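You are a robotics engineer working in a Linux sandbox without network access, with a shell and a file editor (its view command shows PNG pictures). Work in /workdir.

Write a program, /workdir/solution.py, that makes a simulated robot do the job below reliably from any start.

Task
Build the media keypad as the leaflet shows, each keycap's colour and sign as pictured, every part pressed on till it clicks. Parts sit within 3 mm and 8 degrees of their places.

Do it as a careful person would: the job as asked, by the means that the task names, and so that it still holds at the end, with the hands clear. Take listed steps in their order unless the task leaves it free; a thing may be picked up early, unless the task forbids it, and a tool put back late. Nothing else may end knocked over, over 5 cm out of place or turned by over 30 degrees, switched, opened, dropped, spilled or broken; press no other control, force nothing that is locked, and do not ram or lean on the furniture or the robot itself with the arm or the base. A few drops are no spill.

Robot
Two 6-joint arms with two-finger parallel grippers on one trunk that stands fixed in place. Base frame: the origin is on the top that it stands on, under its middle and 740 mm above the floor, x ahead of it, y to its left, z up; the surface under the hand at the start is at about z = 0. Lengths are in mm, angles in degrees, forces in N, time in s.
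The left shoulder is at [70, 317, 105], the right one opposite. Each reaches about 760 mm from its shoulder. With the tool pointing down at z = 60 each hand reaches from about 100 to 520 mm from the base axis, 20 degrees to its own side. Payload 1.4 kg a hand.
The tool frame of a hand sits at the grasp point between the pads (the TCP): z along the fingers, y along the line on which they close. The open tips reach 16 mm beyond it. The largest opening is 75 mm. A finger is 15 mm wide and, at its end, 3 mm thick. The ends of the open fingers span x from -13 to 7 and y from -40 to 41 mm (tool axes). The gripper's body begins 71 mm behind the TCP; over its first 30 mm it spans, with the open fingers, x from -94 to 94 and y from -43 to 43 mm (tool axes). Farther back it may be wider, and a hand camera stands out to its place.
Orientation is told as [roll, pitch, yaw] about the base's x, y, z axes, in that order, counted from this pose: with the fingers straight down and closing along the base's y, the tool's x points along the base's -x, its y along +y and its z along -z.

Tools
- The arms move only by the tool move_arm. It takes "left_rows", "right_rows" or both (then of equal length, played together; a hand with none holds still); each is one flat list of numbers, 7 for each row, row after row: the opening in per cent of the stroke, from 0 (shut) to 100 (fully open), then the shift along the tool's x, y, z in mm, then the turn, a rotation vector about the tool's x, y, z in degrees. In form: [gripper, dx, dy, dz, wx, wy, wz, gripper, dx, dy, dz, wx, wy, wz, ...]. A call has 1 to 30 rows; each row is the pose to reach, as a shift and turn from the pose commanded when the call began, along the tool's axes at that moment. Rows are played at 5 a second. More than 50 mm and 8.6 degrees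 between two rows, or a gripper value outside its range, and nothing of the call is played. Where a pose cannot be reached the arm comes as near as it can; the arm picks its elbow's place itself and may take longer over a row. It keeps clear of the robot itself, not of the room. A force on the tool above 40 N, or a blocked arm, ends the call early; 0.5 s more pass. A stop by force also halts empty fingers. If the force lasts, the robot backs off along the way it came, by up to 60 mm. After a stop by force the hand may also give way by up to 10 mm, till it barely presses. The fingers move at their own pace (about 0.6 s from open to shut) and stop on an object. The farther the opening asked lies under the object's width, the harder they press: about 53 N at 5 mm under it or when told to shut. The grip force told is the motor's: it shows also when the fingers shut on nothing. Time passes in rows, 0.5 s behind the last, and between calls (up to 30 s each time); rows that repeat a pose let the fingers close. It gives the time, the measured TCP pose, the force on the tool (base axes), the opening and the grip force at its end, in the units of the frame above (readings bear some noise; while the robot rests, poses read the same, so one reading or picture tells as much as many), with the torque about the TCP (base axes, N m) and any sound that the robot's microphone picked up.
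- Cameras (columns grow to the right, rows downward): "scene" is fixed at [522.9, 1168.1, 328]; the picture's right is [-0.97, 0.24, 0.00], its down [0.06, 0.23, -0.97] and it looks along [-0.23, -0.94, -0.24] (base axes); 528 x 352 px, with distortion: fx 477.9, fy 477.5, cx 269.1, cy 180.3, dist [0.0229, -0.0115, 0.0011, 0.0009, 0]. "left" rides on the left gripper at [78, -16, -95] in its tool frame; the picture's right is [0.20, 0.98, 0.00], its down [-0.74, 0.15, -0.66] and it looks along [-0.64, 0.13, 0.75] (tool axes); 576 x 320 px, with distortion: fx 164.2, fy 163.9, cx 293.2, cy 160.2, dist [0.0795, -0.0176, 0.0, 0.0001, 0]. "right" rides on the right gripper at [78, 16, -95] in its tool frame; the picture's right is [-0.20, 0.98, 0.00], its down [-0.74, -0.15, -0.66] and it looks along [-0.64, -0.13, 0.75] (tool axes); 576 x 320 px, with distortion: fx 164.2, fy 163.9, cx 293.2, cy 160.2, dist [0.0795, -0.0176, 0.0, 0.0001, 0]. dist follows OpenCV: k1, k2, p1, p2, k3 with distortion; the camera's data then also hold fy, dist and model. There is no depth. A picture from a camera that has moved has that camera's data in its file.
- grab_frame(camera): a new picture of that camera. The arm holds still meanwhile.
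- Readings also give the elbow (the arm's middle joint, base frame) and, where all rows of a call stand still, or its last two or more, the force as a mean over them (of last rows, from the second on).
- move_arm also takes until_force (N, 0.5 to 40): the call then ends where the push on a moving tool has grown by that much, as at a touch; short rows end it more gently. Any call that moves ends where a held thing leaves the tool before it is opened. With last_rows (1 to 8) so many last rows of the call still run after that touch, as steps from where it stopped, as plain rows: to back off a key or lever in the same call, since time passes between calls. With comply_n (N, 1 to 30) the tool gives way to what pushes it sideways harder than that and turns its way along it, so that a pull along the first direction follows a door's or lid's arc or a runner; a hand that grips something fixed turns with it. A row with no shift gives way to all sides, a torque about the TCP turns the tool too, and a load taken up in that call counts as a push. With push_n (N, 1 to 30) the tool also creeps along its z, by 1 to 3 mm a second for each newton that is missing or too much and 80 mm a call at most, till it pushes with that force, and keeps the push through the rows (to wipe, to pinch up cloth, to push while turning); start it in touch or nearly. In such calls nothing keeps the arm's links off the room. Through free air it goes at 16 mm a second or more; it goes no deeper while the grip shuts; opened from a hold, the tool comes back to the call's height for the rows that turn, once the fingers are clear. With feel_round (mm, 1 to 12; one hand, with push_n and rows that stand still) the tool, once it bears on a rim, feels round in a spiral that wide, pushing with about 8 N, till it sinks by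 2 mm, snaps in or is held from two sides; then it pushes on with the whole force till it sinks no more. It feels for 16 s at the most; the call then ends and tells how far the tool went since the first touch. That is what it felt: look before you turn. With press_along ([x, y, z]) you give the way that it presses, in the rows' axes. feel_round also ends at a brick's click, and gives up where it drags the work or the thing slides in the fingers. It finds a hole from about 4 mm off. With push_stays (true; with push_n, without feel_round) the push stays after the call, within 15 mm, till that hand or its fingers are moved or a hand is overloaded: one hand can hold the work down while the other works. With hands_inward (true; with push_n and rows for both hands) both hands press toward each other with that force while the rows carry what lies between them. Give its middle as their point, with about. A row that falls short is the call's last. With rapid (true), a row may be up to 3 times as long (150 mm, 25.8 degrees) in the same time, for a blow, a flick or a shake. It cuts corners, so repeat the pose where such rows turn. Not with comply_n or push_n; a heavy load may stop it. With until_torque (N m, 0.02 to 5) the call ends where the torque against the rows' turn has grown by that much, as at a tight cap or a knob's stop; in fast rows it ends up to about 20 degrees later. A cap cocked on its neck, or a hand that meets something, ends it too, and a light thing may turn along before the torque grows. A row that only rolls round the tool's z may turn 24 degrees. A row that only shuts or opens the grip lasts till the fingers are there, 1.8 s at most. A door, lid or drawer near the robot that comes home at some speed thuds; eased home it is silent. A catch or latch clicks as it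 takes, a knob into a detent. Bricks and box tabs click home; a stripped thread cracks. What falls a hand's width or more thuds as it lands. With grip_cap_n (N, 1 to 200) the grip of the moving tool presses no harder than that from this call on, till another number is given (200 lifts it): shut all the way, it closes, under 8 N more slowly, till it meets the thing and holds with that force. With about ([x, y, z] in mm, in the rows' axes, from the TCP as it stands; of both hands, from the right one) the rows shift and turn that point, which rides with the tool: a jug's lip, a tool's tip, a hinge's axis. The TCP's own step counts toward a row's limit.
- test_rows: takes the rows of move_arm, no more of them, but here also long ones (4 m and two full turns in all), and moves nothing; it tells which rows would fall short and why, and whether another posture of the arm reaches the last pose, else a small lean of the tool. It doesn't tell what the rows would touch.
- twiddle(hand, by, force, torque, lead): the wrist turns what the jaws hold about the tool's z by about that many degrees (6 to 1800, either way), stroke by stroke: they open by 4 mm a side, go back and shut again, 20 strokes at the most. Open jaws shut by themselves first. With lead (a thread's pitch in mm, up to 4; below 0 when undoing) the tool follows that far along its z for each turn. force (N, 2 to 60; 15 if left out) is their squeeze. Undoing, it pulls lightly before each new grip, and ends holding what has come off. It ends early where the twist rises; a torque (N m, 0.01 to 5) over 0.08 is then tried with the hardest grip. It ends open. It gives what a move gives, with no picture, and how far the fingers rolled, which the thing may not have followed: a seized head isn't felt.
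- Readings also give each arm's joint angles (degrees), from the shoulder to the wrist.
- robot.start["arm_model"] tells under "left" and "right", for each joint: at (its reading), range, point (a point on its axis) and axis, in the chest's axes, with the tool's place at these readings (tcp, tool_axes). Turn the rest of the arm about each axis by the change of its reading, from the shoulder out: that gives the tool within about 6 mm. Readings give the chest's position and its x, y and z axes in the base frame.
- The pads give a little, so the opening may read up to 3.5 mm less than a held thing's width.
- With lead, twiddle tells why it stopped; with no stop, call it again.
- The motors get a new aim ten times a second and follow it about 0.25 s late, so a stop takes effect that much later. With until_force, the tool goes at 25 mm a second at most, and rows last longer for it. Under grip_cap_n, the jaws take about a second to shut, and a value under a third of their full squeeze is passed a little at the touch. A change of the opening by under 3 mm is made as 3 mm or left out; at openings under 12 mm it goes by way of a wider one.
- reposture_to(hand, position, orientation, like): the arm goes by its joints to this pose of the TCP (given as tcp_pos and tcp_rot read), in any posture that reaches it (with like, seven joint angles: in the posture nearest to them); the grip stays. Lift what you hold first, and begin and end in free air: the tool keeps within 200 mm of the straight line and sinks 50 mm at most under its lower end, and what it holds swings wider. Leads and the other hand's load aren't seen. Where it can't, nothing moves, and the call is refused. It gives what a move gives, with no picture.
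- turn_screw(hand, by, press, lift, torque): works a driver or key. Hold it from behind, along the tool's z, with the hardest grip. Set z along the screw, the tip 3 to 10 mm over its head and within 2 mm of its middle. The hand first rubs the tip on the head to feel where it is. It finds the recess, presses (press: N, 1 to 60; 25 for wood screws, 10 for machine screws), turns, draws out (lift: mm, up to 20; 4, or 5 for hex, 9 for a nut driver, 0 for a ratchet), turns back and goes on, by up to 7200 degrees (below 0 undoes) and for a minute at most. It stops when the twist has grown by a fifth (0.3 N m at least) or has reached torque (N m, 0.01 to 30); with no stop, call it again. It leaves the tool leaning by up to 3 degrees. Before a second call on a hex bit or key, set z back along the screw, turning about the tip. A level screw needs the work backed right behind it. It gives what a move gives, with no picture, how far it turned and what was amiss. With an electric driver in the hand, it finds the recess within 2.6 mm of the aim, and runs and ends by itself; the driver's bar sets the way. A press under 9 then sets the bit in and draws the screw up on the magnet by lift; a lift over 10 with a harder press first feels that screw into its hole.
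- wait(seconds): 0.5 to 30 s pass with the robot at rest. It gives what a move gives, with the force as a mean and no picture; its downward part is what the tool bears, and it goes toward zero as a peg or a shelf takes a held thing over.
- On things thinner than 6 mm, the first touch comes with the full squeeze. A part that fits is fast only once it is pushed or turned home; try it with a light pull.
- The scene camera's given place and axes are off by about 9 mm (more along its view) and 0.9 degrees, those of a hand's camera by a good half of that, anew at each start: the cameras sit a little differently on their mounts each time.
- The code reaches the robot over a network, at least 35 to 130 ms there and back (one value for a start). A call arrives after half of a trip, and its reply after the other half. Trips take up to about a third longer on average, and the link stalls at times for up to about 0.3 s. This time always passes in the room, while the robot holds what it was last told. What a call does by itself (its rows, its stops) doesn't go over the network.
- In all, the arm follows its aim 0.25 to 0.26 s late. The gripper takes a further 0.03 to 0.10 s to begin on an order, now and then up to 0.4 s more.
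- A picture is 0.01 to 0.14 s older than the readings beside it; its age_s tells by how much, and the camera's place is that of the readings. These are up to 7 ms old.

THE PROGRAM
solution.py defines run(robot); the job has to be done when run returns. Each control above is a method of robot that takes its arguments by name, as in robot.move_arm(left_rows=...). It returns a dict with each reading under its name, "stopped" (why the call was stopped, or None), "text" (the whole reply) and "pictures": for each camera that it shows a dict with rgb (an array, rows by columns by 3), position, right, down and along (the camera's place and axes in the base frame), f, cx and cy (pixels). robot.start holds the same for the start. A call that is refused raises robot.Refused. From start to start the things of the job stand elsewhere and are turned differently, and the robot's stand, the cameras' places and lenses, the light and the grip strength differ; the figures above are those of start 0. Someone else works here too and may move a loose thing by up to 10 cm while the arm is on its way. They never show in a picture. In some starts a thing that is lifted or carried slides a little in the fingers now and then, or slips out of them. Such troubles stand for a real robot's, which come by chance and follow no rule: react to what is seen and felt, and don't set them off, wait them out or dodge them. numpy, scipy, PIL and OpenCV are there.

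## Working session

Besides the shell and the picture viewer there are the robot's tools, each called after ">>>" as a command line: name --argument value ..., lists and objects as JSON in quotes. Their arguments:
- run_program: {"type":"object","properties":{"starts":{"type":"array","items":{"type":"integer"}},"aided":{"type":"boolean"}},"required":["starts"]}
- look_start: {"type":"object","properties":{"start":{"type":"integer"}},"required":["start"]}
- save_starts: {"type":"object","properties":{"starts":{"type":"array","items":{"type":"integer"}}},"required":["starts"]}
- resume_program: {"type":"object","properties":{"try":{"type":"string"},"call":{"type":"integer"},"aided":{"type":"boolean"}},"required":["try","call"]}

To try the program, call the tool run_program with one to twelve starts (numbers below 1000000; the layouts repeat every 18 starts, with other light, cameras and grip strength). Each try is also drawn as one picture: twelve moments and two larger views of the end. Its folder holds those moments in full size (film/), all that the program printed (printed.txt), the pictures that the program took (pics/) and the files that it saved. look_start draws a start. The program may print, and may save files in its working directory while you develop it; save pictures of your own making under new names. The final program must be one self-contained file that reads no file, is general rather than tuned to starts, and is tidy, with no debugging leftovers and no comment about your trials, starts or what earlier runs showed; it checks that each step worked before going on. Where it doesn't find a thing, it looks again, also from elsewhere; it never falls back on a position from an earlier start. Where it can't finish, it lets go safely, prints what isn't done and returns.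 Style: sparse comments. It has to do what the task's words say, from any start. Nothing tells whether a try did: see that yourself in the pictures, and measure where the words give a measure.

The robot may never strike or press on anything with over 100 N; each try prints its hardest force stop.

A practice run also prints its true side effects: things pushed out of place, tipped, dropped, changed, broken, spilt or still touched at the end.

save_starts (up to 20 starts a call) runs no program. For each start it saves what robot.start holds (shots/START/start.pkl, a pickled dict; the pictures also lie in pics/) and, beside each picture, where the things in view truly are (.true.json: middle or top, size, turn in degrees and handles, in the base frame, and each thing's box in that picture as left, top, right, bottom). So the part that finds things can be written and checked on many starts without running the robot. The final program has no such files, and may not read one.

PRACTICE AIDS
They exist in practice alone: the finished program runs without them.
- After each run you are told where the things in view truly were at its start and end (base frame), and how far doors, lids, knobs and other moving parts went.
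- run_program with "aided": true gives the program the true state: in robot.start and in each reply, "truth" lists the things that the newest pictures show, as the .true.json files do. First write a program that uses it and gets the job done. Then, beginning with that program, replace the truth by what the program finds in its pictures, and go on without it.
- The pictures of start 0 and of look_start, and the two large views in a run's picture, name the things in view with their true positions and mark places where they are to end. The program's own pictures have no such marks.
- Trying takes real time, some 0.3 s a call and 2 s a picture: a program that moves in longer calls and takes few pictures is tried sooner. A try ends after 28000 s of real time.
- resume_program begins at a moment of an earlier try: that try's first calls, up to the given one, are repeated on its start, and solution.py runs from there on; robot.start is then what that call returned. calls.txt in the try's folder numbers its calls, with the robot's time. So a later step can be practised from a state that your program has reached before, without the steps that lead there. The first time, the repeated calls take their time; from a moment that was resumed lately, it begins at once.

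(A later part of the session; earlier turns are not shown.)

```bash
cd /workdir; cat src/d_arm.py src/d_view.py src/e_hand.py
```

```text
class Arm:
    """Kinematics of the left arm, from the robot's own description."""

    JOINTS = [0, 1, 3, 4, 5, 6]

    def __init__(self, start):
        model, chest = start["arm_model"]["left"], np.array(start["chest position"])
        self.rest, self.limits, self.points, self.axes = (
            np.array(model[key], float)[self.JOINTS] for key in ("at", "range", "point", "axis"))
        self.points += chest
        self.axes /= np.linalg.norm(self.axes, axis=1, keepdims=True)
        self.tool = frame(squared(np.array(model["tool_axes"]).T), model["tcp"] + chest)
        self.root = self.points[0] * (1, 1, 0)
        gap = self.points[4] - self.points[5]
        self.wrist = place(inverse(self.tool), self.points[5] + self.axes[5] * (gap @ self.axes[5]))
        self.length = np.linalg.norm(np.diff([*self.points[1:4], place(self.tool, self.wrist)], axis=0), axis=1).sum()

    def chain(self, q):
        """The tool's pose, and a point and the direction of each joint's axis."""
        R, t = np.eye(3), np.zeros(3)
        points, axes = np.empty((6, 3)), np.empty((6, 3))
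        for i, step in enumerate(self.axes * (q - self.rest)[:, None]):
            points[i], axes[i] = R @ self.points[i] + t, R @ self.axes[i]
            R = R @ turn(step)
            t = points[i] - R @ self.points[i]
        return frame(R, t) @ self.tool, points, axes

    def pose(self, q):
        return self.chain(q)[0]

    def rates(self, q, point=None):
        """The tool's pose, and how a point on it shifts and turns for a degree of each joint."""
        T, points, axes = self.chain(q)
        return T, np.vstack([np.radians(cross(axes, (T[:3, 3] if point is None else point) - points)).T, axes.T])

    def solve(self, T, near=None):
        """Joint angles for a pose, or None if it lies beyond the arm's length."""
        if norm(place(T, self.wrist) - self.points[1]) > self.length:
            return None
        if near is None:
            swung = heading(place(T, self.wrist) - self.root) - heading(place(self.tool, self.wrist) - self.root)
            near = np.array([self.rest[0] + wrap(swung) * self.axes[0, 2], 35, 120, 50, 90, 0])
            near[5] = turn_vector(T[:3, :3] @ self.pose(near)[:3, :3].T) @ self.chain(near)[2][5]
        q = np.array(near, float)
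        for _ in range(25):
            now, J = self.rates(q)
            error = offset(T, now)
            if norm(error) < 0.01:
                q[5] = wrap(q[5])
                return q
            step = np.linalg.solve(J.T @ J + 1e-4 * np.eye(6), J.T @ error)
            q += step * min(1, 25 / np.abs(step).max())
        return None

    def room(self, q):
        """Degrees left to the nearest joint limit."""
        return -99 if q is None else float(np.minimum(q - self.limits[:, 0], self.limits[:, 1] - q).min())

    def weight(self, q):
        """Gravity's torque at each joint."""
        T, p, axes = self.chain(q)
        centres = np.array([(p[1] + p[2]) / 2, (p[2] + p[3]) / 2, p[3], p[5], place(T, (-44, 0, -95))])
        loads = np.triu(np.ones((6, 5)), -1) * [1.4, 1.0, 0.5, 0.4, 0.7] * 9.81e-3
        return (cross(loads @ centres - loads.sum(1)[:, None] * p, -Z) * axes).sum(1)


TABLE = np.array([130, 152, 114], np.float32)


def tones(rgb):
    r, g, b = np.moveaxis(rgb, -1, 0) + 6
    return (r - g) / (r + g), (g - b) / (g + b), (r + g + b) / 3


class View:
    """A picture with its colours balanced on the table's green, and what each pixel looks like."""

    def __init__(self, picture, lens=None, balance=None):
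        self.lens, self.light = lens or Lens(picture), 1.0
        self.pose = frame(squared(np.c_[picture["right"], picture["down"], picture["along"]]), picture["position"])
        self.rgb = picture["rgb"].astype(np.float32)
        soft = blur(self.rgb, 1.0)
        r, g, b = soft.transpose(2, 0, 1)
        green = (g > r * 0.99) & (g > b * 1.12) & (g < r * 1.5) & (g > 45)
        if balance is None:
            balance = TABLE / np.median(soft[green], 0) if green.any() else np.ones(3, np.float32)
        elif green.mean() > 0.12:
            balance = 0.8 * balance + 0.2 * TABLE / np.median(soft[green], 0)
        self.balance = balance
        self.rgb *= balance
        self.valid = np.ones(self.lens.shape, np.float32)
        warm, yellowish, bright = tones(blur(self.rgb, 0.6))
        table = ramp(-warm, 0.005, 0.045) * ramp(yellowish, 0.03, 0.08) * ramp(warm, -0.17, -0.12)
        orange = ramp(warm, 0.18, 0.26) * ramp(yellowish, 0.1, 0.2)
        grey = ramp(-abs(warm - 0.02), -0.1, -0.06) * ramp(-abs(yellowish - 0.06), -0.14, -0.08) * (1 - table)
        high = cv2.morphologyEx(bright, cv2.MORPH_CLOSE, np.ones((25, 25), np.uint8))
        usual = cv2.medianBlur(np.clip(bright, 0, 255).astype(np.uint8), 61)
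        white = grey * ramp(bright / usual, 1.1, 1.3)
        self.looks = {"table": table * ramp(bright, 30, 45), "orange": orange * ramp(bright, 30, 45), "white": white,
                      "grey": grey * ramp(bright, 55, 85), "tray": (grey - white) * ramp(bright, 40, 60),
                      "paper": grey * ramp(bright, 130, 230), "dark": ramp(1 - bright / high, 0.15, 0.55),
                      "black": ramp(-bright, -110, -80) * (1 - orange) * (1 - table)}
        for name in ("blue", "green", "purple", "yellow", "red"):
            own = tones(np.array(PAINT[name], np.float32))
            self.looks[name] = ramp(-np.hypot(warm - own[0], yellowish - own[1]), -0.26, -0.14) * ramp(bright, 30, 45)
        self.looks["copper"] = ramp(warm, 0.1, 0.15) * ramp(yellowish, 0.18, 0.26)
        self.looks["other"] = np.maximum(1 - table - orange, 0)

    def pixels(self, points):
        return self.lens.project(place(inverse(self.pose), points))

    def beneath(self, pixel, height):
        """The point at that height which a pixel shows."""
        ray = self.pose[:3, :3] @ cv2.getRectSubPix(self.lens.rays, (1, 1), tuple(map(float, pixel)))[0, 0]
        return self.pose[:3, 3] + ray * (height - self.pose[2, 3]) / min(ray[2], -0.05)

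    def shows(self, points):
        """The share of the points that are in the picture and not behind the fingers."""
        return float(self.sample(self.valid, np.array(points)[None]).mean())

    def sample(self, image, points):
        """The image's values at a grid of points; zero outside the picture."""
        uv = self.pixels(points).astype(np.float32)
        return cv2.remap(image, uv[..., 0], uv[..., 1], cv2.INTER_LINEAR)

    def outline(self, pieces, pose):
        """Marks the pixels that the pieces cover."""
        mask = np.zeros(self.lens.shape, np.uint8)
        for piece in pieces:
            a, b = piece.points[piece.edges.T]
            uv = self.pixels(place(pose, np.vstack([a, (a + b) / 2])))
            cv2.fillConvexPoly(mask, cv2.convexHull(np.clip(uv * 16, -3e4, 3e4).astype(np.int32)), 1, shift=4)
        return mask

    def hide(self, pieces, pose, margin=0):
        self.valid = self.valid * (1 - cv2.dilate(self.outline(pieces, pose), np.ones((2 * margin + 1,) * 2, np.uint8)))


def border(z, w, d, count=6):
    corners = np.array(oblong(z, w, d))
    return np.vstack([np.linspace(a, b, count, endpoint=False) for a, b in zip(corners, np.roll(corners, 1, 0))])


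def search(views, probes, centre, radius, cell, yaws):
    """The places on the table where probes (look, weight, points) fit the views, best first, with scores up to 1."""
    pad = int(max(np.linalg.norm(np.array(points)[:, :2], axis=1).max() for _, _, points in probes) / cell) + 2
    half = int(radius / cell)
    steps = np.arange(-half - pad, half + pad + 1) * cell
    x, y = np.meshgrid(centre[0] + steps, centre[1] + steps, indexing="ij")
    maps, seen, taps = {}, {}, []
    for look, weight, points in probes:
        for point in points:
            z = round(point[2])
            if (look, z) not in maps:
                grid = np.dstack([x, y, np.full_like(x, z)])
                if z not in seen:
                    seen[z] = sum(v.sample(v.valid, grid) for v in views)
                total = sum(v.sample((2 * v.looks[look] - 1) * v.valid, grid) for v in views)
                maps[look, z] = blur(total / np.maximum(seen[z], 1), 0.5), np.minimum(seen[z], 1)
            taps.append((*maps[look, z], weight / len(points), point))
    size, spots = 2 * half + 1, np.array([tap[3] for tap in taps])
    scores, whole = np.zeros((len(yaws), size, size), np.float32), sum(abs(weight) for _, weight, _ in probes)
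    for score, yaw in zip(scores, yaws):
        shown = np.zeros_like(score)
        for (image, mask, weight, _), (i, j, _) in zip(taps, np.round(place(spin(0, 0, yaw), spots) / cell).astype(int) + pad):
            score += weight * image[i:i + size, j:j + size]
            shown += abs(weight) * mask[i:i + size, j:j + size]
        score /= 0.25 * whole + 0.75 * np.maximum(shown, 0.3 * whole)
    near = int(14 / cell)
    while True:
        k, i, j = np.unravel_index(scores.argmax(), scores.shape)
        yield float(scores[k, i, j]), shift(x[i + pad, 0], y[0, j + pad], 0) @ spin(0, 0, yaws[k])
        scores[:, max(i - near, 0):i + near + 1, max(j - near, 0):j + near + 1] = -1
PLAY = np.array([0.21, 0.52, 0.48, 0.24, 0.26, 0.24])


class Gauge:
    """Learns from flat things on the table how the true arm differs from its readings."""

    def __init__(self, arm):
        self.arm, self.marks = arm, {}
        self.state = np.r_[0, -1, 0, 0, 0, 0, 0, 0.06, 0.08, 0.7, 0, 0, 0.14, 0, 0, 0, 0.08, 0.08, -2.2, 1.5, 0, -0.2, 0, 0]
        self.spread = np.diag(np.r_[0, [2.0] * 5, 0, 0.08, 0.1, 0.3, 0.2, 0, 0.04, 0, 0, 0.03, 0.05, 0.04,
                                    [1.2] * 3, [0.3] * 3] ** 2)

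    def bend(self, q, side):
        return self.state[:6] + self.state[6:12] * self.arm.weight(q) - self.state[12:18] * side

    def flange(self):
        return nudge(np.eye(4), self.state[18:24])

    def hand(self, q, side):
        return self.arm.pose(q + self.bend(q, side)) @ self.flange()

    def mark(self, name):
        x, y, z, yaw = self.state[self.marks[name]]
        return shift(x, y, z) @ spin(0, 0, yaw)

    def rates(self, q, side, point):
        """How each unknown shifts and turns the hand at a point, and how each joint does."""
        hand, J = self.hand(q, side), self.arm.rates(q + self.bend(q, side), point)[1]
        R, H = hand[:3, :3], np.zeros((6, len(self.state)))
        H[:, :18] = np.hstack([J, J * self.arm.weight(q), -J * side])
        H[:3, 18:21], H[3:, 21:24] = R, R
        H[:3, 21:24] = np.radians(cross(R.T, point - hand[:3, 3])).T
        return H, J

    def taught(self, name, height, view, fit):
        """The gauge after a flat thing was seen, and how unlikely that sight was, in standard deviations."""
        gauge = copy.copy(self)
        gauge.marks = dict(self.marks)
        return gauge, gauge.learn(name, height, view, fit)

    def learn(self, name, height, view, fit):
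        seen = inverse(view.hand) @ fit.pose
        if name not in self.marks:
            self.marks[name] = np.arange(4) + len(self.state)
            self.state = np.r_[self.state, fit.pose[:2, 3], height, heading(fit.pose[:3, 0])]
            self.spread = np.pad(self.spread, (0, 4))
            self.spread[self.marks[name], self.marks[name]] = np.array([100, 100, 0.3, 30]) ** 2
        before, q, side = self.state.copy(), view.q, view.side
        for _ in range(3):
            pose = self.hand(q, side) @ seen
            H, J = self.rates(q, side, pose[:3, 3])
            H[[0, 1, 2, 5], self.marks[name]] = -1
            noise = 4 * np.linalg.inv(fit.information + 1e-3 * np.eye(6)) + 0.07 ** 2 * J @ J.T
            noise += np.diag(np.repeat([0.4, 0.15], 3) ** 2)
            surprise = offset(self.mark(name), pose) + H @ (self.state - before)
            total = H @ self.spread @ H.T + noise
            gain = self.spread @ H.T @ np.linalg.inv(total)
            self.state = before + gain @ surprise
        self.spread = self.spread - gain @ total @ gain.T
        return math.sqrt(surprise @ np.linalg.solve(total, surprise))


class Hand:
    """The left hand: where it truly is, how to move it, and what its camera sees."""

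    def __init__(self, robot):
        self.robot, self.arm = robot, Arm(robot.start)
        self.gauge = Gauge(self.arm)
        self.q, self.lag, self.side, self.opening = self.arm.rest, np.zeros(6), np.zeros(6), 75.0
        self.snapped, self.barred = False, []
        self.note(robot.start, self.q)
        view = View(robot.start["pictures"]["left"])
        self.lens, self.balance, self.mount = view.lens, None, None
        self.drawn_mount = inverse(self.arm.pose(self.q)) @ view.pose

    def note(self, reply, aim):
        R = Rotation.from_euler("xyz", reply["left_tcp_rot"], degrees=True).as_matrix() @ np.diag([-1.0, 1, -1])
        self.reply, self.width = reply, reply["left_width"]
        self.force = np.array(reply.get("left_mean force") or reply["left_force"])
        self.blocked = self.force[2] > 2.2
        self.snapped |= any(sound in str(reply.get("heard")) for sound in ("snap", "click"))
        self.follow(frame(R, reply["left_tcp_pos"]), np.array(reply["left_joint angles"])[Arm.JOINTS], aim)

    def follow(self, tool, rough, aim):
        q = self.arm.solve(tool, rough)
        q = rough if q is None or np.abs(q - rough).max() > 1 else q
        self.side = np.clip(self.side + (q - self.q) / 0.15, -1, 1)
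        trail = np.where(np.abs(q - self.q) > 0.15, np.sign(q - self.q), aim - q)
        self.q, self.lag = q, np.clip(trail, -PLAY, PLAY)

    @property
    def pose(self):
        return self.gauge.hand(self.q, self.side)

    @property
    def give(self):
        """How far the arm yields to each newton that presses on the hand from below."""
        return 0.036 * float(np.square(self.arm.rates(self.q)[1][2]).sum())

    def joints(self, pose, near=None):
        """The readings at which the hand is at that pose, or None."""
        q = self.arm.solve(pose @ inverse(self.gauge.flange()), near)
        return None if q is None else q - self.gauge.bend(q, 0)

    def rows(self, poses):
        steps = [inverse(poses[0]) @ pose for pose in poses[1:]]
        return [float(v) for step in steps for v in (self.opening / 0.75, *step[:3, 3], *turn_vector(step))]

    def clears(self, pose):
        """Asks the robot whether the arm keeps off its own body at a pose near the shoulder."""
        inward = (self.arm.root - pose[:3, 3]) * (1, 1, 0)
        if norm(inward) > 230:
            return True
        q = self.joints(shift(*unit(inward) * 3) @ raised(pose, -5))
        if q is None or any(np.abs(q - other).max() < 2.5 for other in self.barred):
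            return False
        rows = self.rows([self.arm.pose(between) for between in np.linspace(self.q + self.lag, q, 5)])
        if "no clear posture" in self.robot.test_rows(left_rows=rows)["text"]:
            self.barred.append(q)
            return False
        return True

    def send(self, aims, sunk=None, **options):
        """Commands joint angles; a hand that bears on something has its command sunk into it, which is taken back."""
        sunk = self.blocked * min(self.force[2], 6) * self.give if sunk is None else sunk
        for first in range(0, len(aims), 24):
            poses = [raised(self.arm.pose(self.q + self.lag), -sunk * (first == 0))]
            for aim in aims[first:first + 24]:
                step = offset(self.arm.pose(aim), poses[-1])
                count = int(max(norm(step[:3]) / 47, norm(step[3:]) / 8)) + 1
                poses += [nudge(poses[-1], step * (i + 1) / count) for i in range(count)]
            self.note(self.robot.move_arm(left_rows=self.rows(poses), **options), aim)
            if self.reply["stopped"]:
                return False
        return True

    def aims(self, stations, stride):
        """Commands that lead through these joint angles, leading each joint by its play."""
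        aims, last = [self.q + self.lag], self.q - self.gauge.state[12:18] * self.side
        for q in stations:
            way = np.where(np.abs(q - last) > 0.04, np.sign(q - last), 0)
            lead = way * (PLAY + self.gauge.state[12:18])
            still = np.clip(aims[-1], last - 1.5 * PLAY, last + 1.5 * PLAY)
            start, aim = np.where(way, last + lead, still), np.where(way, q + lead, still)
            steps = [self.arm.rates(between)[1] @ (aim - start) for between in np.linspace(start, aim, 3)]
            count = int(max(max(norm(step[:3]) / stride, norm(step[3:]) / 6.5) for step in steps)) + 1
            aims += list(np.linspace(start, aim, count + 1)[1:])
            last = np.where(way, q, last)
        return aims[1:]

    def go(self, poses, stride=30, rest=0, **options):
        stations = [self.joints(pose) for pose in poses]
        if any(self.arm.room(q) < 0 for q in stations):
            return False
        aims = self.aims(stations, stride)
        return self.send(aims + aims[-1:] * rest, **options)

    def creep(self, pose, point, weights):
        """The small step of the fewest joints that brings a point of the hand there; the others rest mid-play."""
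        now, slack = self.pose, self.gauge.state[12:18]
        J = self.arm.rates(self.q + self.gauge.bend(self.q, self.side), place(now, point))[1] * weights[:, None]
        error = offset(pose @ shift(*point), now @ shift(*point)) * weights
        options = []
        for used in itertools.product((0, 1), repeat=6):
            A = J * used
            step = np.linalg.solve(A.T @ A + 0.05 * np.eye(6), A.T @ error)
            lead = (np.sign(step) * (PLAY + slack) - slack * self.side) * used
            risk = np.linalg.norm(J, axis=0) * (0.2 * np.abs(lead - self.lag) + 0.03) * used
            options.append((norm(A @ step - error) ** 2 + norm(risk) ** 2 + 9 * (not any(used)), step + lead))
        return self.q + min(options, key=lambda option: option[0])[1]

    def settle(self, pose, sideways=0.6, upright=1.0, tries=6, point=(2, 0, 16)):
        """Creeps up on a pose until a point of the hand is where it belongs."""
        weights = np.array([1, 1, sideways / upright, 0.4, 0.4, 0.4])
        for _ in range(tries):
            error = offset(pose @ shift(*point), self.pose @ shift(*point))
            if norm(error[:2]) < sideways and abs(error[2]) < upright and norm(error[3:]) < 2.2:
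                return True
            if not (self.go([pose]) if norm(error) > 12 else self.send([self.creep(pose, point, weights)])):
                break
        return False

    def slant(self, point):
        """How a point moves for each millimetre that the shoulder alone lowers it."""
        rate = self.arm.rates(self.q, point)[1][:3, 1]
        return rate / -rate[2]

    def sink(self, depth, rolls=(0, 0)):
        """Lowers the hand by the shoulder alone, which keeps the other joints' play out of it; then rolls it."""
        lag = self.lag * self.blocked
        lag[1] = max(lag[1], PLAY[1])
        turned = np.eye(6)[1] * depth / -self.arm.rates(self.q)[1][2, 1]
        aims = list(np.linspace(self.q + lag, self.q + lag + turned, int(depth / 3) + 2)[1:])
        return self.send(aims + [aims[-1] + np.eye(6)[5] * roll for roll in rolls], 0)

    def wiggle(self, force):
        """Rolls to and fro while bearing down, so that a part slides down a chamfer."""
        return self.sink(max(force - self.force[2], 0) * self.give, (3, 3, -3, -3) * 3 + (0, 0, 0))

    def ease(self):
        """Takes back a push without moving."""
        for _ in range(4):
            if self.force[2] > 3:
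                self.stay(3, min(0.8 * self.give * self.force[2], 40))

    def stay(self, rows, sunk=0, **options):
        return self.send([self.q + self.lag] * rows, sunk, **options)

    def grip(self, opening):
        self.opening = opening
        self.stay(3)

    def look(self):
        view = View(self.robot.grab_frame(camera="left")["pictures"]["left"], self.lens, self.balance)
        self.follow(view.pose @ inverse(self.drawn_mount), self.q, self.q + self.lag)
        view.q, view.side, self.balance = self.q, self.side, view.balance
        if self.mount is None:
            self.find_fingers(view)
        self.locate(view).hide(finger_pieces(self.width, more=1.0), view.hand)
        return view

    def locate(self, view):
        view.hand = self.gauge.hand(view.q, view.side)
        view.pose = view.hand @ self.mount
        return view

    def find_fingers(self, view):
        """Measures where the camera sits on the hand."""
        view.pose = self.drawn_mount
        fit = Fit(Model(finger_pieces(self.width)), [view], np.eye(4), (5, 0.1), ((8, 8), (4, 8), (2, 6), (1, 8)))
        # The pads meet things a little beyond the fingers' visible ends.
        self.mount = shift(0.8, 0, -1.2) @ inverse(fit.pose) @ self.drawn_mount
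```

```bash
cd /workdir; cat src/f_kinds.py src/f_things.py src/g_room.py
```

```text
class Kind:
    """A sort of part: its shape, its looks, the ways it can lie and where it is held."""

    def __init__(self, name, model, looks, rests, core, tips, fold=1, foot=0.0, home=0, never=None, enough=0.3):
        self.name, self.model, self.fold, self.foot, self.never, self.enough = name, model, fold, foot, never, enough
        self.upper = Model([piece for piece in model.pieces if piece.high[2] > 0])
        self.shown = Model(self.upper.pieces + [Piece([oblong(-foot - 3, *core[:2]), oblong(-1.5, *core[:2])], "mask")] * (foot > 0))
        self.low, self.high = model.corners.min(0), model.corners.max(0)
        self.middle, self.radius = (self.low + self.high) / 2, norm(self.high - self.low) / 2
        self.rests, self.home = [spin(*rest) for rest in rests], spin(home, 0, 0)[2, :3]
        self.core, self.tips, self.looks = core, tips, list(looks)
        disc, ring = circle(9, 8, n=6), circle(9, 2 * self.radius + 10)
        self.probes = [(look, weight * sign, points) for look, weight in looks.items()
                       for sign, points in ((1, disc), (-1, ring))]

    def bottom(self, pose):
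        return place(pose, self.model.corners)[:, 2].min()

    def centre(self, pose):
        return place(pose, self.middle)

    def sighted(self, pose, eye, spot, floor, sunk=False):
        """The pose shifted to lie on a floor, on the line of sight to a spot."""
        height = floor + self.centre(pose)[2] - (pose[2, 3] if sunk else self.bottom(pose))
        return shift(*eye + (spot - eye) * (height - eye[2]) / (spot[2] - eye[2]) - self.centre(pose)) @ pose

    def settled(self, pose):
        """The pose it falls into when let go on the table, and by how many degrees."""
        ups = [(rest @ spin(0, 0, a))[2, :3] for rest in self.rests for a in range(0, 360, 360 // self.fold)]
        fall = min((swing(pose[:3, :3] @ up, Z) for up in ups), key=norm)
        pose = nudge(pose, np.r_[0, 0, 0, fall])
        return shift(0, 0, -self.bottom(pose)) @ pose, norm(fall)


SWITCH = Kind("switch", switch_model(), {"red": 1, "grey": 1, "other": 1}, [(0, 0, 0), (79, 0, 0), (113, 0, 0)],
              core=(15.6, 15.6, 2.8), tips=0.2, fold=4, foot=6.2)
CAPS = [Kind(colour + " keycap", cap_model(colour), {colour: 1},
             [(0, 0, 0), (105, 0, 0), (-105, 0, 0), (0, 105, 0), (0, -105, 0), (180, 0, 0)],
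             core=(18, 18, 4.4), tips=2.0, never="red" if colour == "white" else None, enough=0.25)
        for colour in SIGNS]
DISPLAY = Kind("display", display_model(), {"black": 1, "other": 0.5},
               [(0, 0, 0), (24, 0, 0), (90, 0, 0), (-90, 0, 0), (-59, 0, 0), (180, 0, 0), (0, 90, 0), (0, -90, 0)],
               core=(34, 20, 9.8), tips=3.0, foot=6.6, home=15, enough=0.25)
KNOB = Kind("knob", knob_model(), {"copper": 1}, [(0, 0, 0), (90, 0, 0)], core=(22, 22, 13.3), tips=4.0, fold=24,
            enough=0.62)
KINDS = [SWITCH, *CAPS, DISPLAY, KNOB]


class Site:
    """A part's place in the case, with heights above it: where the part catches, below which it is surely inside,
    above which it has surely missed, where it meets the rim, and where it clears its neighbours."""

    def __init__(self, name, kind, at, seat, heights, fine):
        self.name, self.kind, self.pose, self.in_row = name, kind, shift(*at, seat), at in HOLES
        (self.catch, self.inside, self.doubt, self.entry, self.clear), self.fine = heights, fine
        self.pieces = [piece.moved(self.pose) for piece in kind.upper.pieces]


SITES = [Site(f"switch {i + 1}", SWITCH, at, 0.0, (1.7, 4.2, 4.2, 6.2, 8.7), 0.6) for i, at in enumerate(HOLES)]
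SITES += [Site(kind.name, kind, at, 6.6, (1.0, 2.8, 5.5, 3.7, 11.5), 0.8) for kind, at in zip(CAPS, HOLES)]
SITES += [Site("display", DISPLAY, SLOT_BODY, 0.0, (5.0, 3.4, 9.0, 6.6, 9.5), 0.45),
          Site("knob", KNOB, SHAFT, 1.0, (1.0, 5.3, 8.5, 10.2, 13), 0.8)]


class Part:
    """A loose part, where it is thought to lie."""

    def __init__(self, kind, pose):
        self.kind, self.merit = kind, 1.0
        self.lay(pose)

    def lay(self, pose):
        self.pose, self.centre, self.block = pose, self.kind.centre(pose), prism(place(pose, self.kind.model.corners))

    def refine(self):
        return self


class Sighting(Part):
    """A part as one view shows it: the best of all the ways it could lie at a spot."""

    def __init__(self, kind, view, spot, floors):
        self.kind, self.view, self.eye, self.leans, self.merit = kind, view, view.pose[:3, 3], False, 0
        self.ground = ["table"] + ["orange"] * (kind is not KNOB)
        self.ground += ["tray"] * any(height in (TRAY_FLOOR, CASE_HEIGHT) for height, _ in floors)
        self.around = spot + np.array(circle(-7, 2 * kind.radius + 10) + circle(9, 2 * kind.radius + 10))
        self.spot, self.patches = spot, {floor: Patch(view, self.model(floor), self.around, 1, self.ground) for floor in floors}
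        trials = self.tried(kind.rests[:1], 15)
        if self.merit < max(0.5, kind.enough):
            self.tried(kind.rests[1:], 30, trials)

    def tried(self, rests, step, trials=()):
        """Slides the part over the picture in each way of lying, and takes the best."""
        kind, view, spot, trials = self.kind, self.view, self.spot, list(trials)
        reach = int(view.lens.f * 0.6 * kind.radius / norm(spot - self.eye)) + 1
        for (floor, patch), rest in itertools.product(self.patches.items(), rests):
            span = 360 // kind.fold if abs(rest[2, 2]) > 0.999 else 360
            for yaw in range(0, span, step) if rest[2, 2] > 0.999 or not floor[1] else ():
                pose = kind.sighted(spin(0, 0, yaw) @ rest, self.eye, spot, *floor)
                score, slid = patch.slide(pose, reach)
                pose = kind.sighted(pose, self.eye, view.beneath(view.pixels(spot) + slid, spot[2]), *floor)
                trials.append((score, pose, floor))
        trials.sort(key=lambda trial: -trial[0])
        if trials:
            self.take(*trials[0][1:])
        return trials

    def model(self, floor):
        return self.kind.upper if floor[1] else self.kind.model

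    def take(self, pose, floor):
        kind = self.kind
        self.lay(pose)
        self.floor, self.merit = floor, self.patches[floor].merit(pose)
        if kind.never:
            top = place(pose, circle(kind.high[2], 4))
            self.merit -= float(self.view.sample(self.view.looks[kind.never], top[None]).mean())

    def fit(self, pose, floor, tilt, plan):
        guess = self.kind.sighted(pose, self.eye, self.kind.centre(pose), *floor)
        fit = Fit(self.model(floor), [self.view], guess, (8, 8, 0.2 + tilt / 20, tilt, tilt, 30), plan,
                  around=self.around, ground=self.ground)
        fit.floor = floor
        fit.cost += 0.1 * fit.area * (fit.pose[2, 2] < 0.8) - 0.5 * fit.patches[0].slide(fit.pose, 0)[0]
        return fit

    def refine(self):
        """Fits the likeliest different poses closely, at rest and leaning."""
        trials, chosen = self.tried(self.kind.rests, 15), []
        for upright in (True, False):
            group = []
            for _, pose, floor in trials:
                if len(group) < 6 and (pose[2, 2] > 0.8) == upright and all(
                        floor != other or norm(offset(pose, near)[3:]) > 25 for near, other in group):
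                    group.append((pose, floor))
            chosen += group
        fits = sorted((self.fit(*trial, 1, ((1, 8),)) for trial in chosen), key=lambda fit: fit.cost)
        resting = fits[0]
        for _ in range(2):
            fits = [self.fit(fit.pose, fit.floor, 15, ((1, 6),)) for fit in fits[:4]]
        leaning = min(fits, key=lambda fit: fit.cost)
        self.leans = leaning.cost < resting.cost - 0.12 * resting.area - 8
        self.found = leaning if self.leans else resting
        self.take(self.found.pose, self.found.floor)
        return self
def at_height(z, places):
    return [(x, y, z) for x, y in places]


def case_probes(filled=0):
    holes = at_height(CASE_HEIGHT, HOLES[filled:] + [SLOT])
    plain = at_height(CASE_HEIGHT, [(x, y) for x in (14, 54) for y in (-20, 0, 20)] + [(x, 0) for x, _ in HOLES[:3]])
    return [("grey", 1, border(CASE_HEIGHT, 118, 78)), ("grey", -0.5, border(CASE_HEIGHT, 140, 100)),
            ("table", 0.5, border(0, 146, 106)), ("grey", 0.5, plain), ("dark", -0.5, plain),
            ("dark", len(holes) / 7, holes)]


def holder_probes():
    return [("orange", 1, border(12, 192, 88, 8)), ("orange", -1, border(12, 218, 114, 8))]


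def tray_probes():
    return [("grey", 1, border(6, 214, 114, 8)), ("table", 1, border(4, 244, 144, 8)),
            ("paper", -0.5, border(6, 150, 90, 4))]


def leaflet_face():
    """The printed face's frame in the leaflet's own: x along its foot, y up its slope."""
    return shift(0, -96, 0) @ spin(63, 0, 0)


def leaflet_probes():
    def face(xs, ys):
        return place(leaflet_face(), [(x, y, 0) for x in xs for y in ys])

    foot, low, high = np.linspace(-200, 200, 11), (6, 22, 42, 68), (100, 160, 220, 280)
    return [("table", -1, face(foot, [7])), ("table", 1, [(x, -105, 0) for x in foot]),
            ("table", -1, face((-203, 203), low)), ("table", 1, face((-217, 217), low)),
            ("paper", 0.7, face((-203, 203), high)), ("paper", -0.7, face((-218, 218), high))]


def finger_points():
    """One finger's surface, with y counted outward from its pad."""
    points = []
    for z in (16.8, 13, 10, 7, 4, 0, -5, -12, -20, -30, -42, -52):
        back, front, inner, outer, rear = (np.interp(z, FINGER[:, 0], column) for column in FINGER.T[1:])
        for share in np.linspace(0, 1, 5 if z > 5 else 7):
            x = front + (back - front) * share
            points += [(x, inner, z), (x, outer + (rear + 1 - outer) * share, z)]
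    return np.array(points)


def box_points(low, high, counts):
    return np.array(list(itertools.product(*(np.linspace(*ends) for ends in zip(low, high, counts)))))


TIPS = finger_points()
BODY = np.vstack([box_points((-94, -43, -150), (-20, 43, -71), (3, 3, 3)),
                  box_points((-20, -60, -101), (30, 60, -66), (2, 4, 2)),
                  box_points((64, -30, -110), (94, -2, -80), (2, 2, 2)),
                  circle(-170, 120, n=8), circle(-240, 120, n=8)])
OUTLINE = np.vstack([BODY, box_points((-4, -20, 16), (8, 20, 16), (2, 2, 1)), oblong(-50, 72, 90, (-28, 0))])
HEADROOM = 50.0


def fingers_at(*widths):
    return np.vstack([TIPS * (1, side, 1) + (0, side * width / 2, 0) for width in widths for side in (1, -1)])


class Block:
    """A box that the hand keeps clear of."""

    def __init__(self, pose, low, high, margin=0.0):
        low, high = np.array(low, float), np.array(high, float)
        self.pose = pose @ shift(*(low + high) / 2)
        self.inward, self.half, self.margin = inverse(self.pose), (high - low) / 2, margin

    def gap(self, points):
        beyond = np.abs(place(self.inward, points)) - self.half
        return float((np.linalg.norm(np.maximum(beyond, 0), axis=1) + np.minimum(beyond.max(1), 0)).min()) - self.margin

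    def under(self, points, aside):
        """The height of an upright block, widened a little, beneath each point."""
        within = (np.abs(place(self.inward, points))[:, :2] < self.half[:2] + aside).all(1)
        return within * (self.pose[2, 3] + self.half[2])


def prism(points):
    (x, y), (w, d), yaw = cv2.minAreaRect(np.float32(points[:, :2]))
    return Block(shift(x, y, 0) @ spin(0, 0, yaw), (-w / 2, -d / 2, 0), (w / 2, d / 2, points[:, 2].max()))


def gap(blocks, points):
    return min(block.gap(points) for block in blocks)


class Stuck(Exception):
    """A step could not be done."""


class Room:
    """What stands on the table, and the ways past it."""

    def __init__(self, hand):
        self.hand, self.arm, self.low, self.parts = hand, hand.arm, {}, []
        self.tall = {"pole": Block(np.eye(4), (-1, -1, 0), (1, 1, 600), 52),
                     "base": Block(shift(*self.arm.root), (-1, -1, 0), (1, 1, 165), 66)}
        self.dice = np.random.default_rng(0)

    def allows(self, q, pose, slack=0.0):
        return (self.arm.room(q) > 4 - slack / 3 and 14 - slack < q[2] < 147 + slack / 2
                and gap(self.tall.values(), place(pose, OUTLINE)) > -slack)

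    def reaches(self, *poses):
        return all(self.allows(self.hand.joints(pose), pose) for pose in poses)

    def blocks(self, near, without=None):
        blocks = sum(self.low.values(), [part.block for part in self.parts if part is not without])
        return [block for block in blocks if block.gap([near]) < 170]

    @staticmethod
    def headroom(blocks, points, aside):
        """How far the points can go straight down."""
        points = points[points[:, 2] < points[:, 2].min() + 40]
        return float((points[:, 2] - np.max([0 * points[:, 2]] + [b.under(points, aside) for b in blocks], 0)).min())

    def floor(self, point):
        tops = [self.low[name][0] for name in ("case", "holder", "tray") if name in self.low]
        return max([0.0] + [2 * top.half[2] for top in tops if top.gap([np.r_[point[:2], 2]]) < 0])

    def floors(self, kind, eye, spot):
        """What a part seen at a spot could lie on, and whether it would be sunk into it."""
        floors = []
        for height in (0, TRAY_FLOOR, HOLDER_HEIGHT, CASE_HEIGHT):
            point = eye + (spot - eye) * (height + 6 - eye[2]) / (spot[2] - eye[2])
            if any(abs(self.floor(point + aside) - height) < 0.1 for aside in circle(0, 10, n=6)):
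                floors += [(height, sunk) for sunk in (False, True) if not sunk or kind.foot and height > 10]
        return floors or [(0, False)]

    def unhidden(self, view, spot):
        """The view without those pixels of the holder that may lie in front of a spot beside it."""
        if "holder" not in self.low or not -5 < self.low["holder"][0].gap([spot * (1, 1, 0.6)]) < 30:
            return view
        view, rays = copy.copy(view), view.lens.rays @ view.pose[:3, :3].T
        distance = np.hypot(rays[..., 0], rays[..., 1]) * (HOLDER_HEIGHT - view.pose[2, 3]) / np.minimum(rays[..., 2], -0.05)
        nearer = distance < norm((spot - view.pose[:3, 3])[:2]) + 3
        orange = cv2.morphologyEx(np.uint8(view.looks["orange"] > 0.5), cv2.MORPH_OPEN, np.ones((5, 5), np.uint8))
        view.valid = view.valid * ~(nearer & (cv2.dilate(orange, np.ones((3, 3), np.uint8)) > 0))
        return view

    def above(self, pose, load=()):
        """The pose lifted until the fingertips and their load pass over everything low."""
        lowest = place(pose, np.vstack([OUTLINE, *load]))[:, 2].min()
        return shift(0, 0, max(HEADROOM - lowest, 0)) @ pose

    def free(self, start, goal, points, floor):
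        for q in np.linspace(start, goal, int(np.abs(goal - start).max() / 3) + 3)[1:-1]:
            pose = self.hand.gauge.hand(q, 0)
            if not self.allows(q, pose, 6) or place(pose, points)[:, 2].min() < floor:
                return False
        return True

    def route(self, start, goal, load):
        points = np.vstack([OUTLINE, *load])
        floor = min([HEADROOM] + [place(self.hand.gauge.hand(q, 0), points)[:, 2].min() for q in (start, goal)]) - 4
        if self.free(start, goal, points, floor):
            return [goal]
        for spread in np.linspace(2, 25, 400):
            via = start + (goal - start) * self.dice.uniform(0.2, 0.8) + self.dice.normal(0, spread, 6)
            if self.free(via, goal, points, floor) and self.free(start, via, points, floor):
                return [via, goal]
        raise Stuck("no clear way for the arm")

    def lift(self, load=()):
        """Straight up out of the low things, as far as the arm reaches."""
        hand = self.hand
        for share in (1, 0.7, 0.4):
            pose = nudge(hand.pose, share * offset(self.above(hand.pose, load), hand.pose))
            if pose[2, 3] < hand.pose[2, 3] + 4:
                return True
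            if self.allows(hand.joints(pose), pose, 8):
                return hand.go([pose], stride=14)
        return True

    def travel(self, pose, load=()):
        hand = self.hand
        if not self.lift(load):
            return False
        aims = hand.aims(self.route(hand.q, hand.joints(pose), load), 34)
        return hand.send(aims + aims[-1:])

    def lookout(self, point, distance, yaw, pitch, beyond, load):
        """A pose near the one asked from which the hand's camera sees a point well, or None."""
        facing = shift(*point) @ spin(0, 0, heading(point - self.arm.root))
        options = itertools.product(range(-20, 41, 10), (1, 0.6, 0), (0, 40, 80, -40), (0, 25, -25, 70, -70))
        for lean, share, back, aside in sorted(options, key=lambda o: abs(o[0] - pitch) + abs(yaw) * (1 - o[1]) / 2
                                               + abs(o[2]) / 3 + abs(o[3])):
            pose = (facing @ shift(-back, 0, 0) @ spin(0, -lean, 0) @ spin(0, 0, yaw * share + aside)
                    @ shift(beyond, 0, distance) @ DOWN)
            pose = self.above(pose, load)
            if self.reaches(pose):
                return pose
        return None
```

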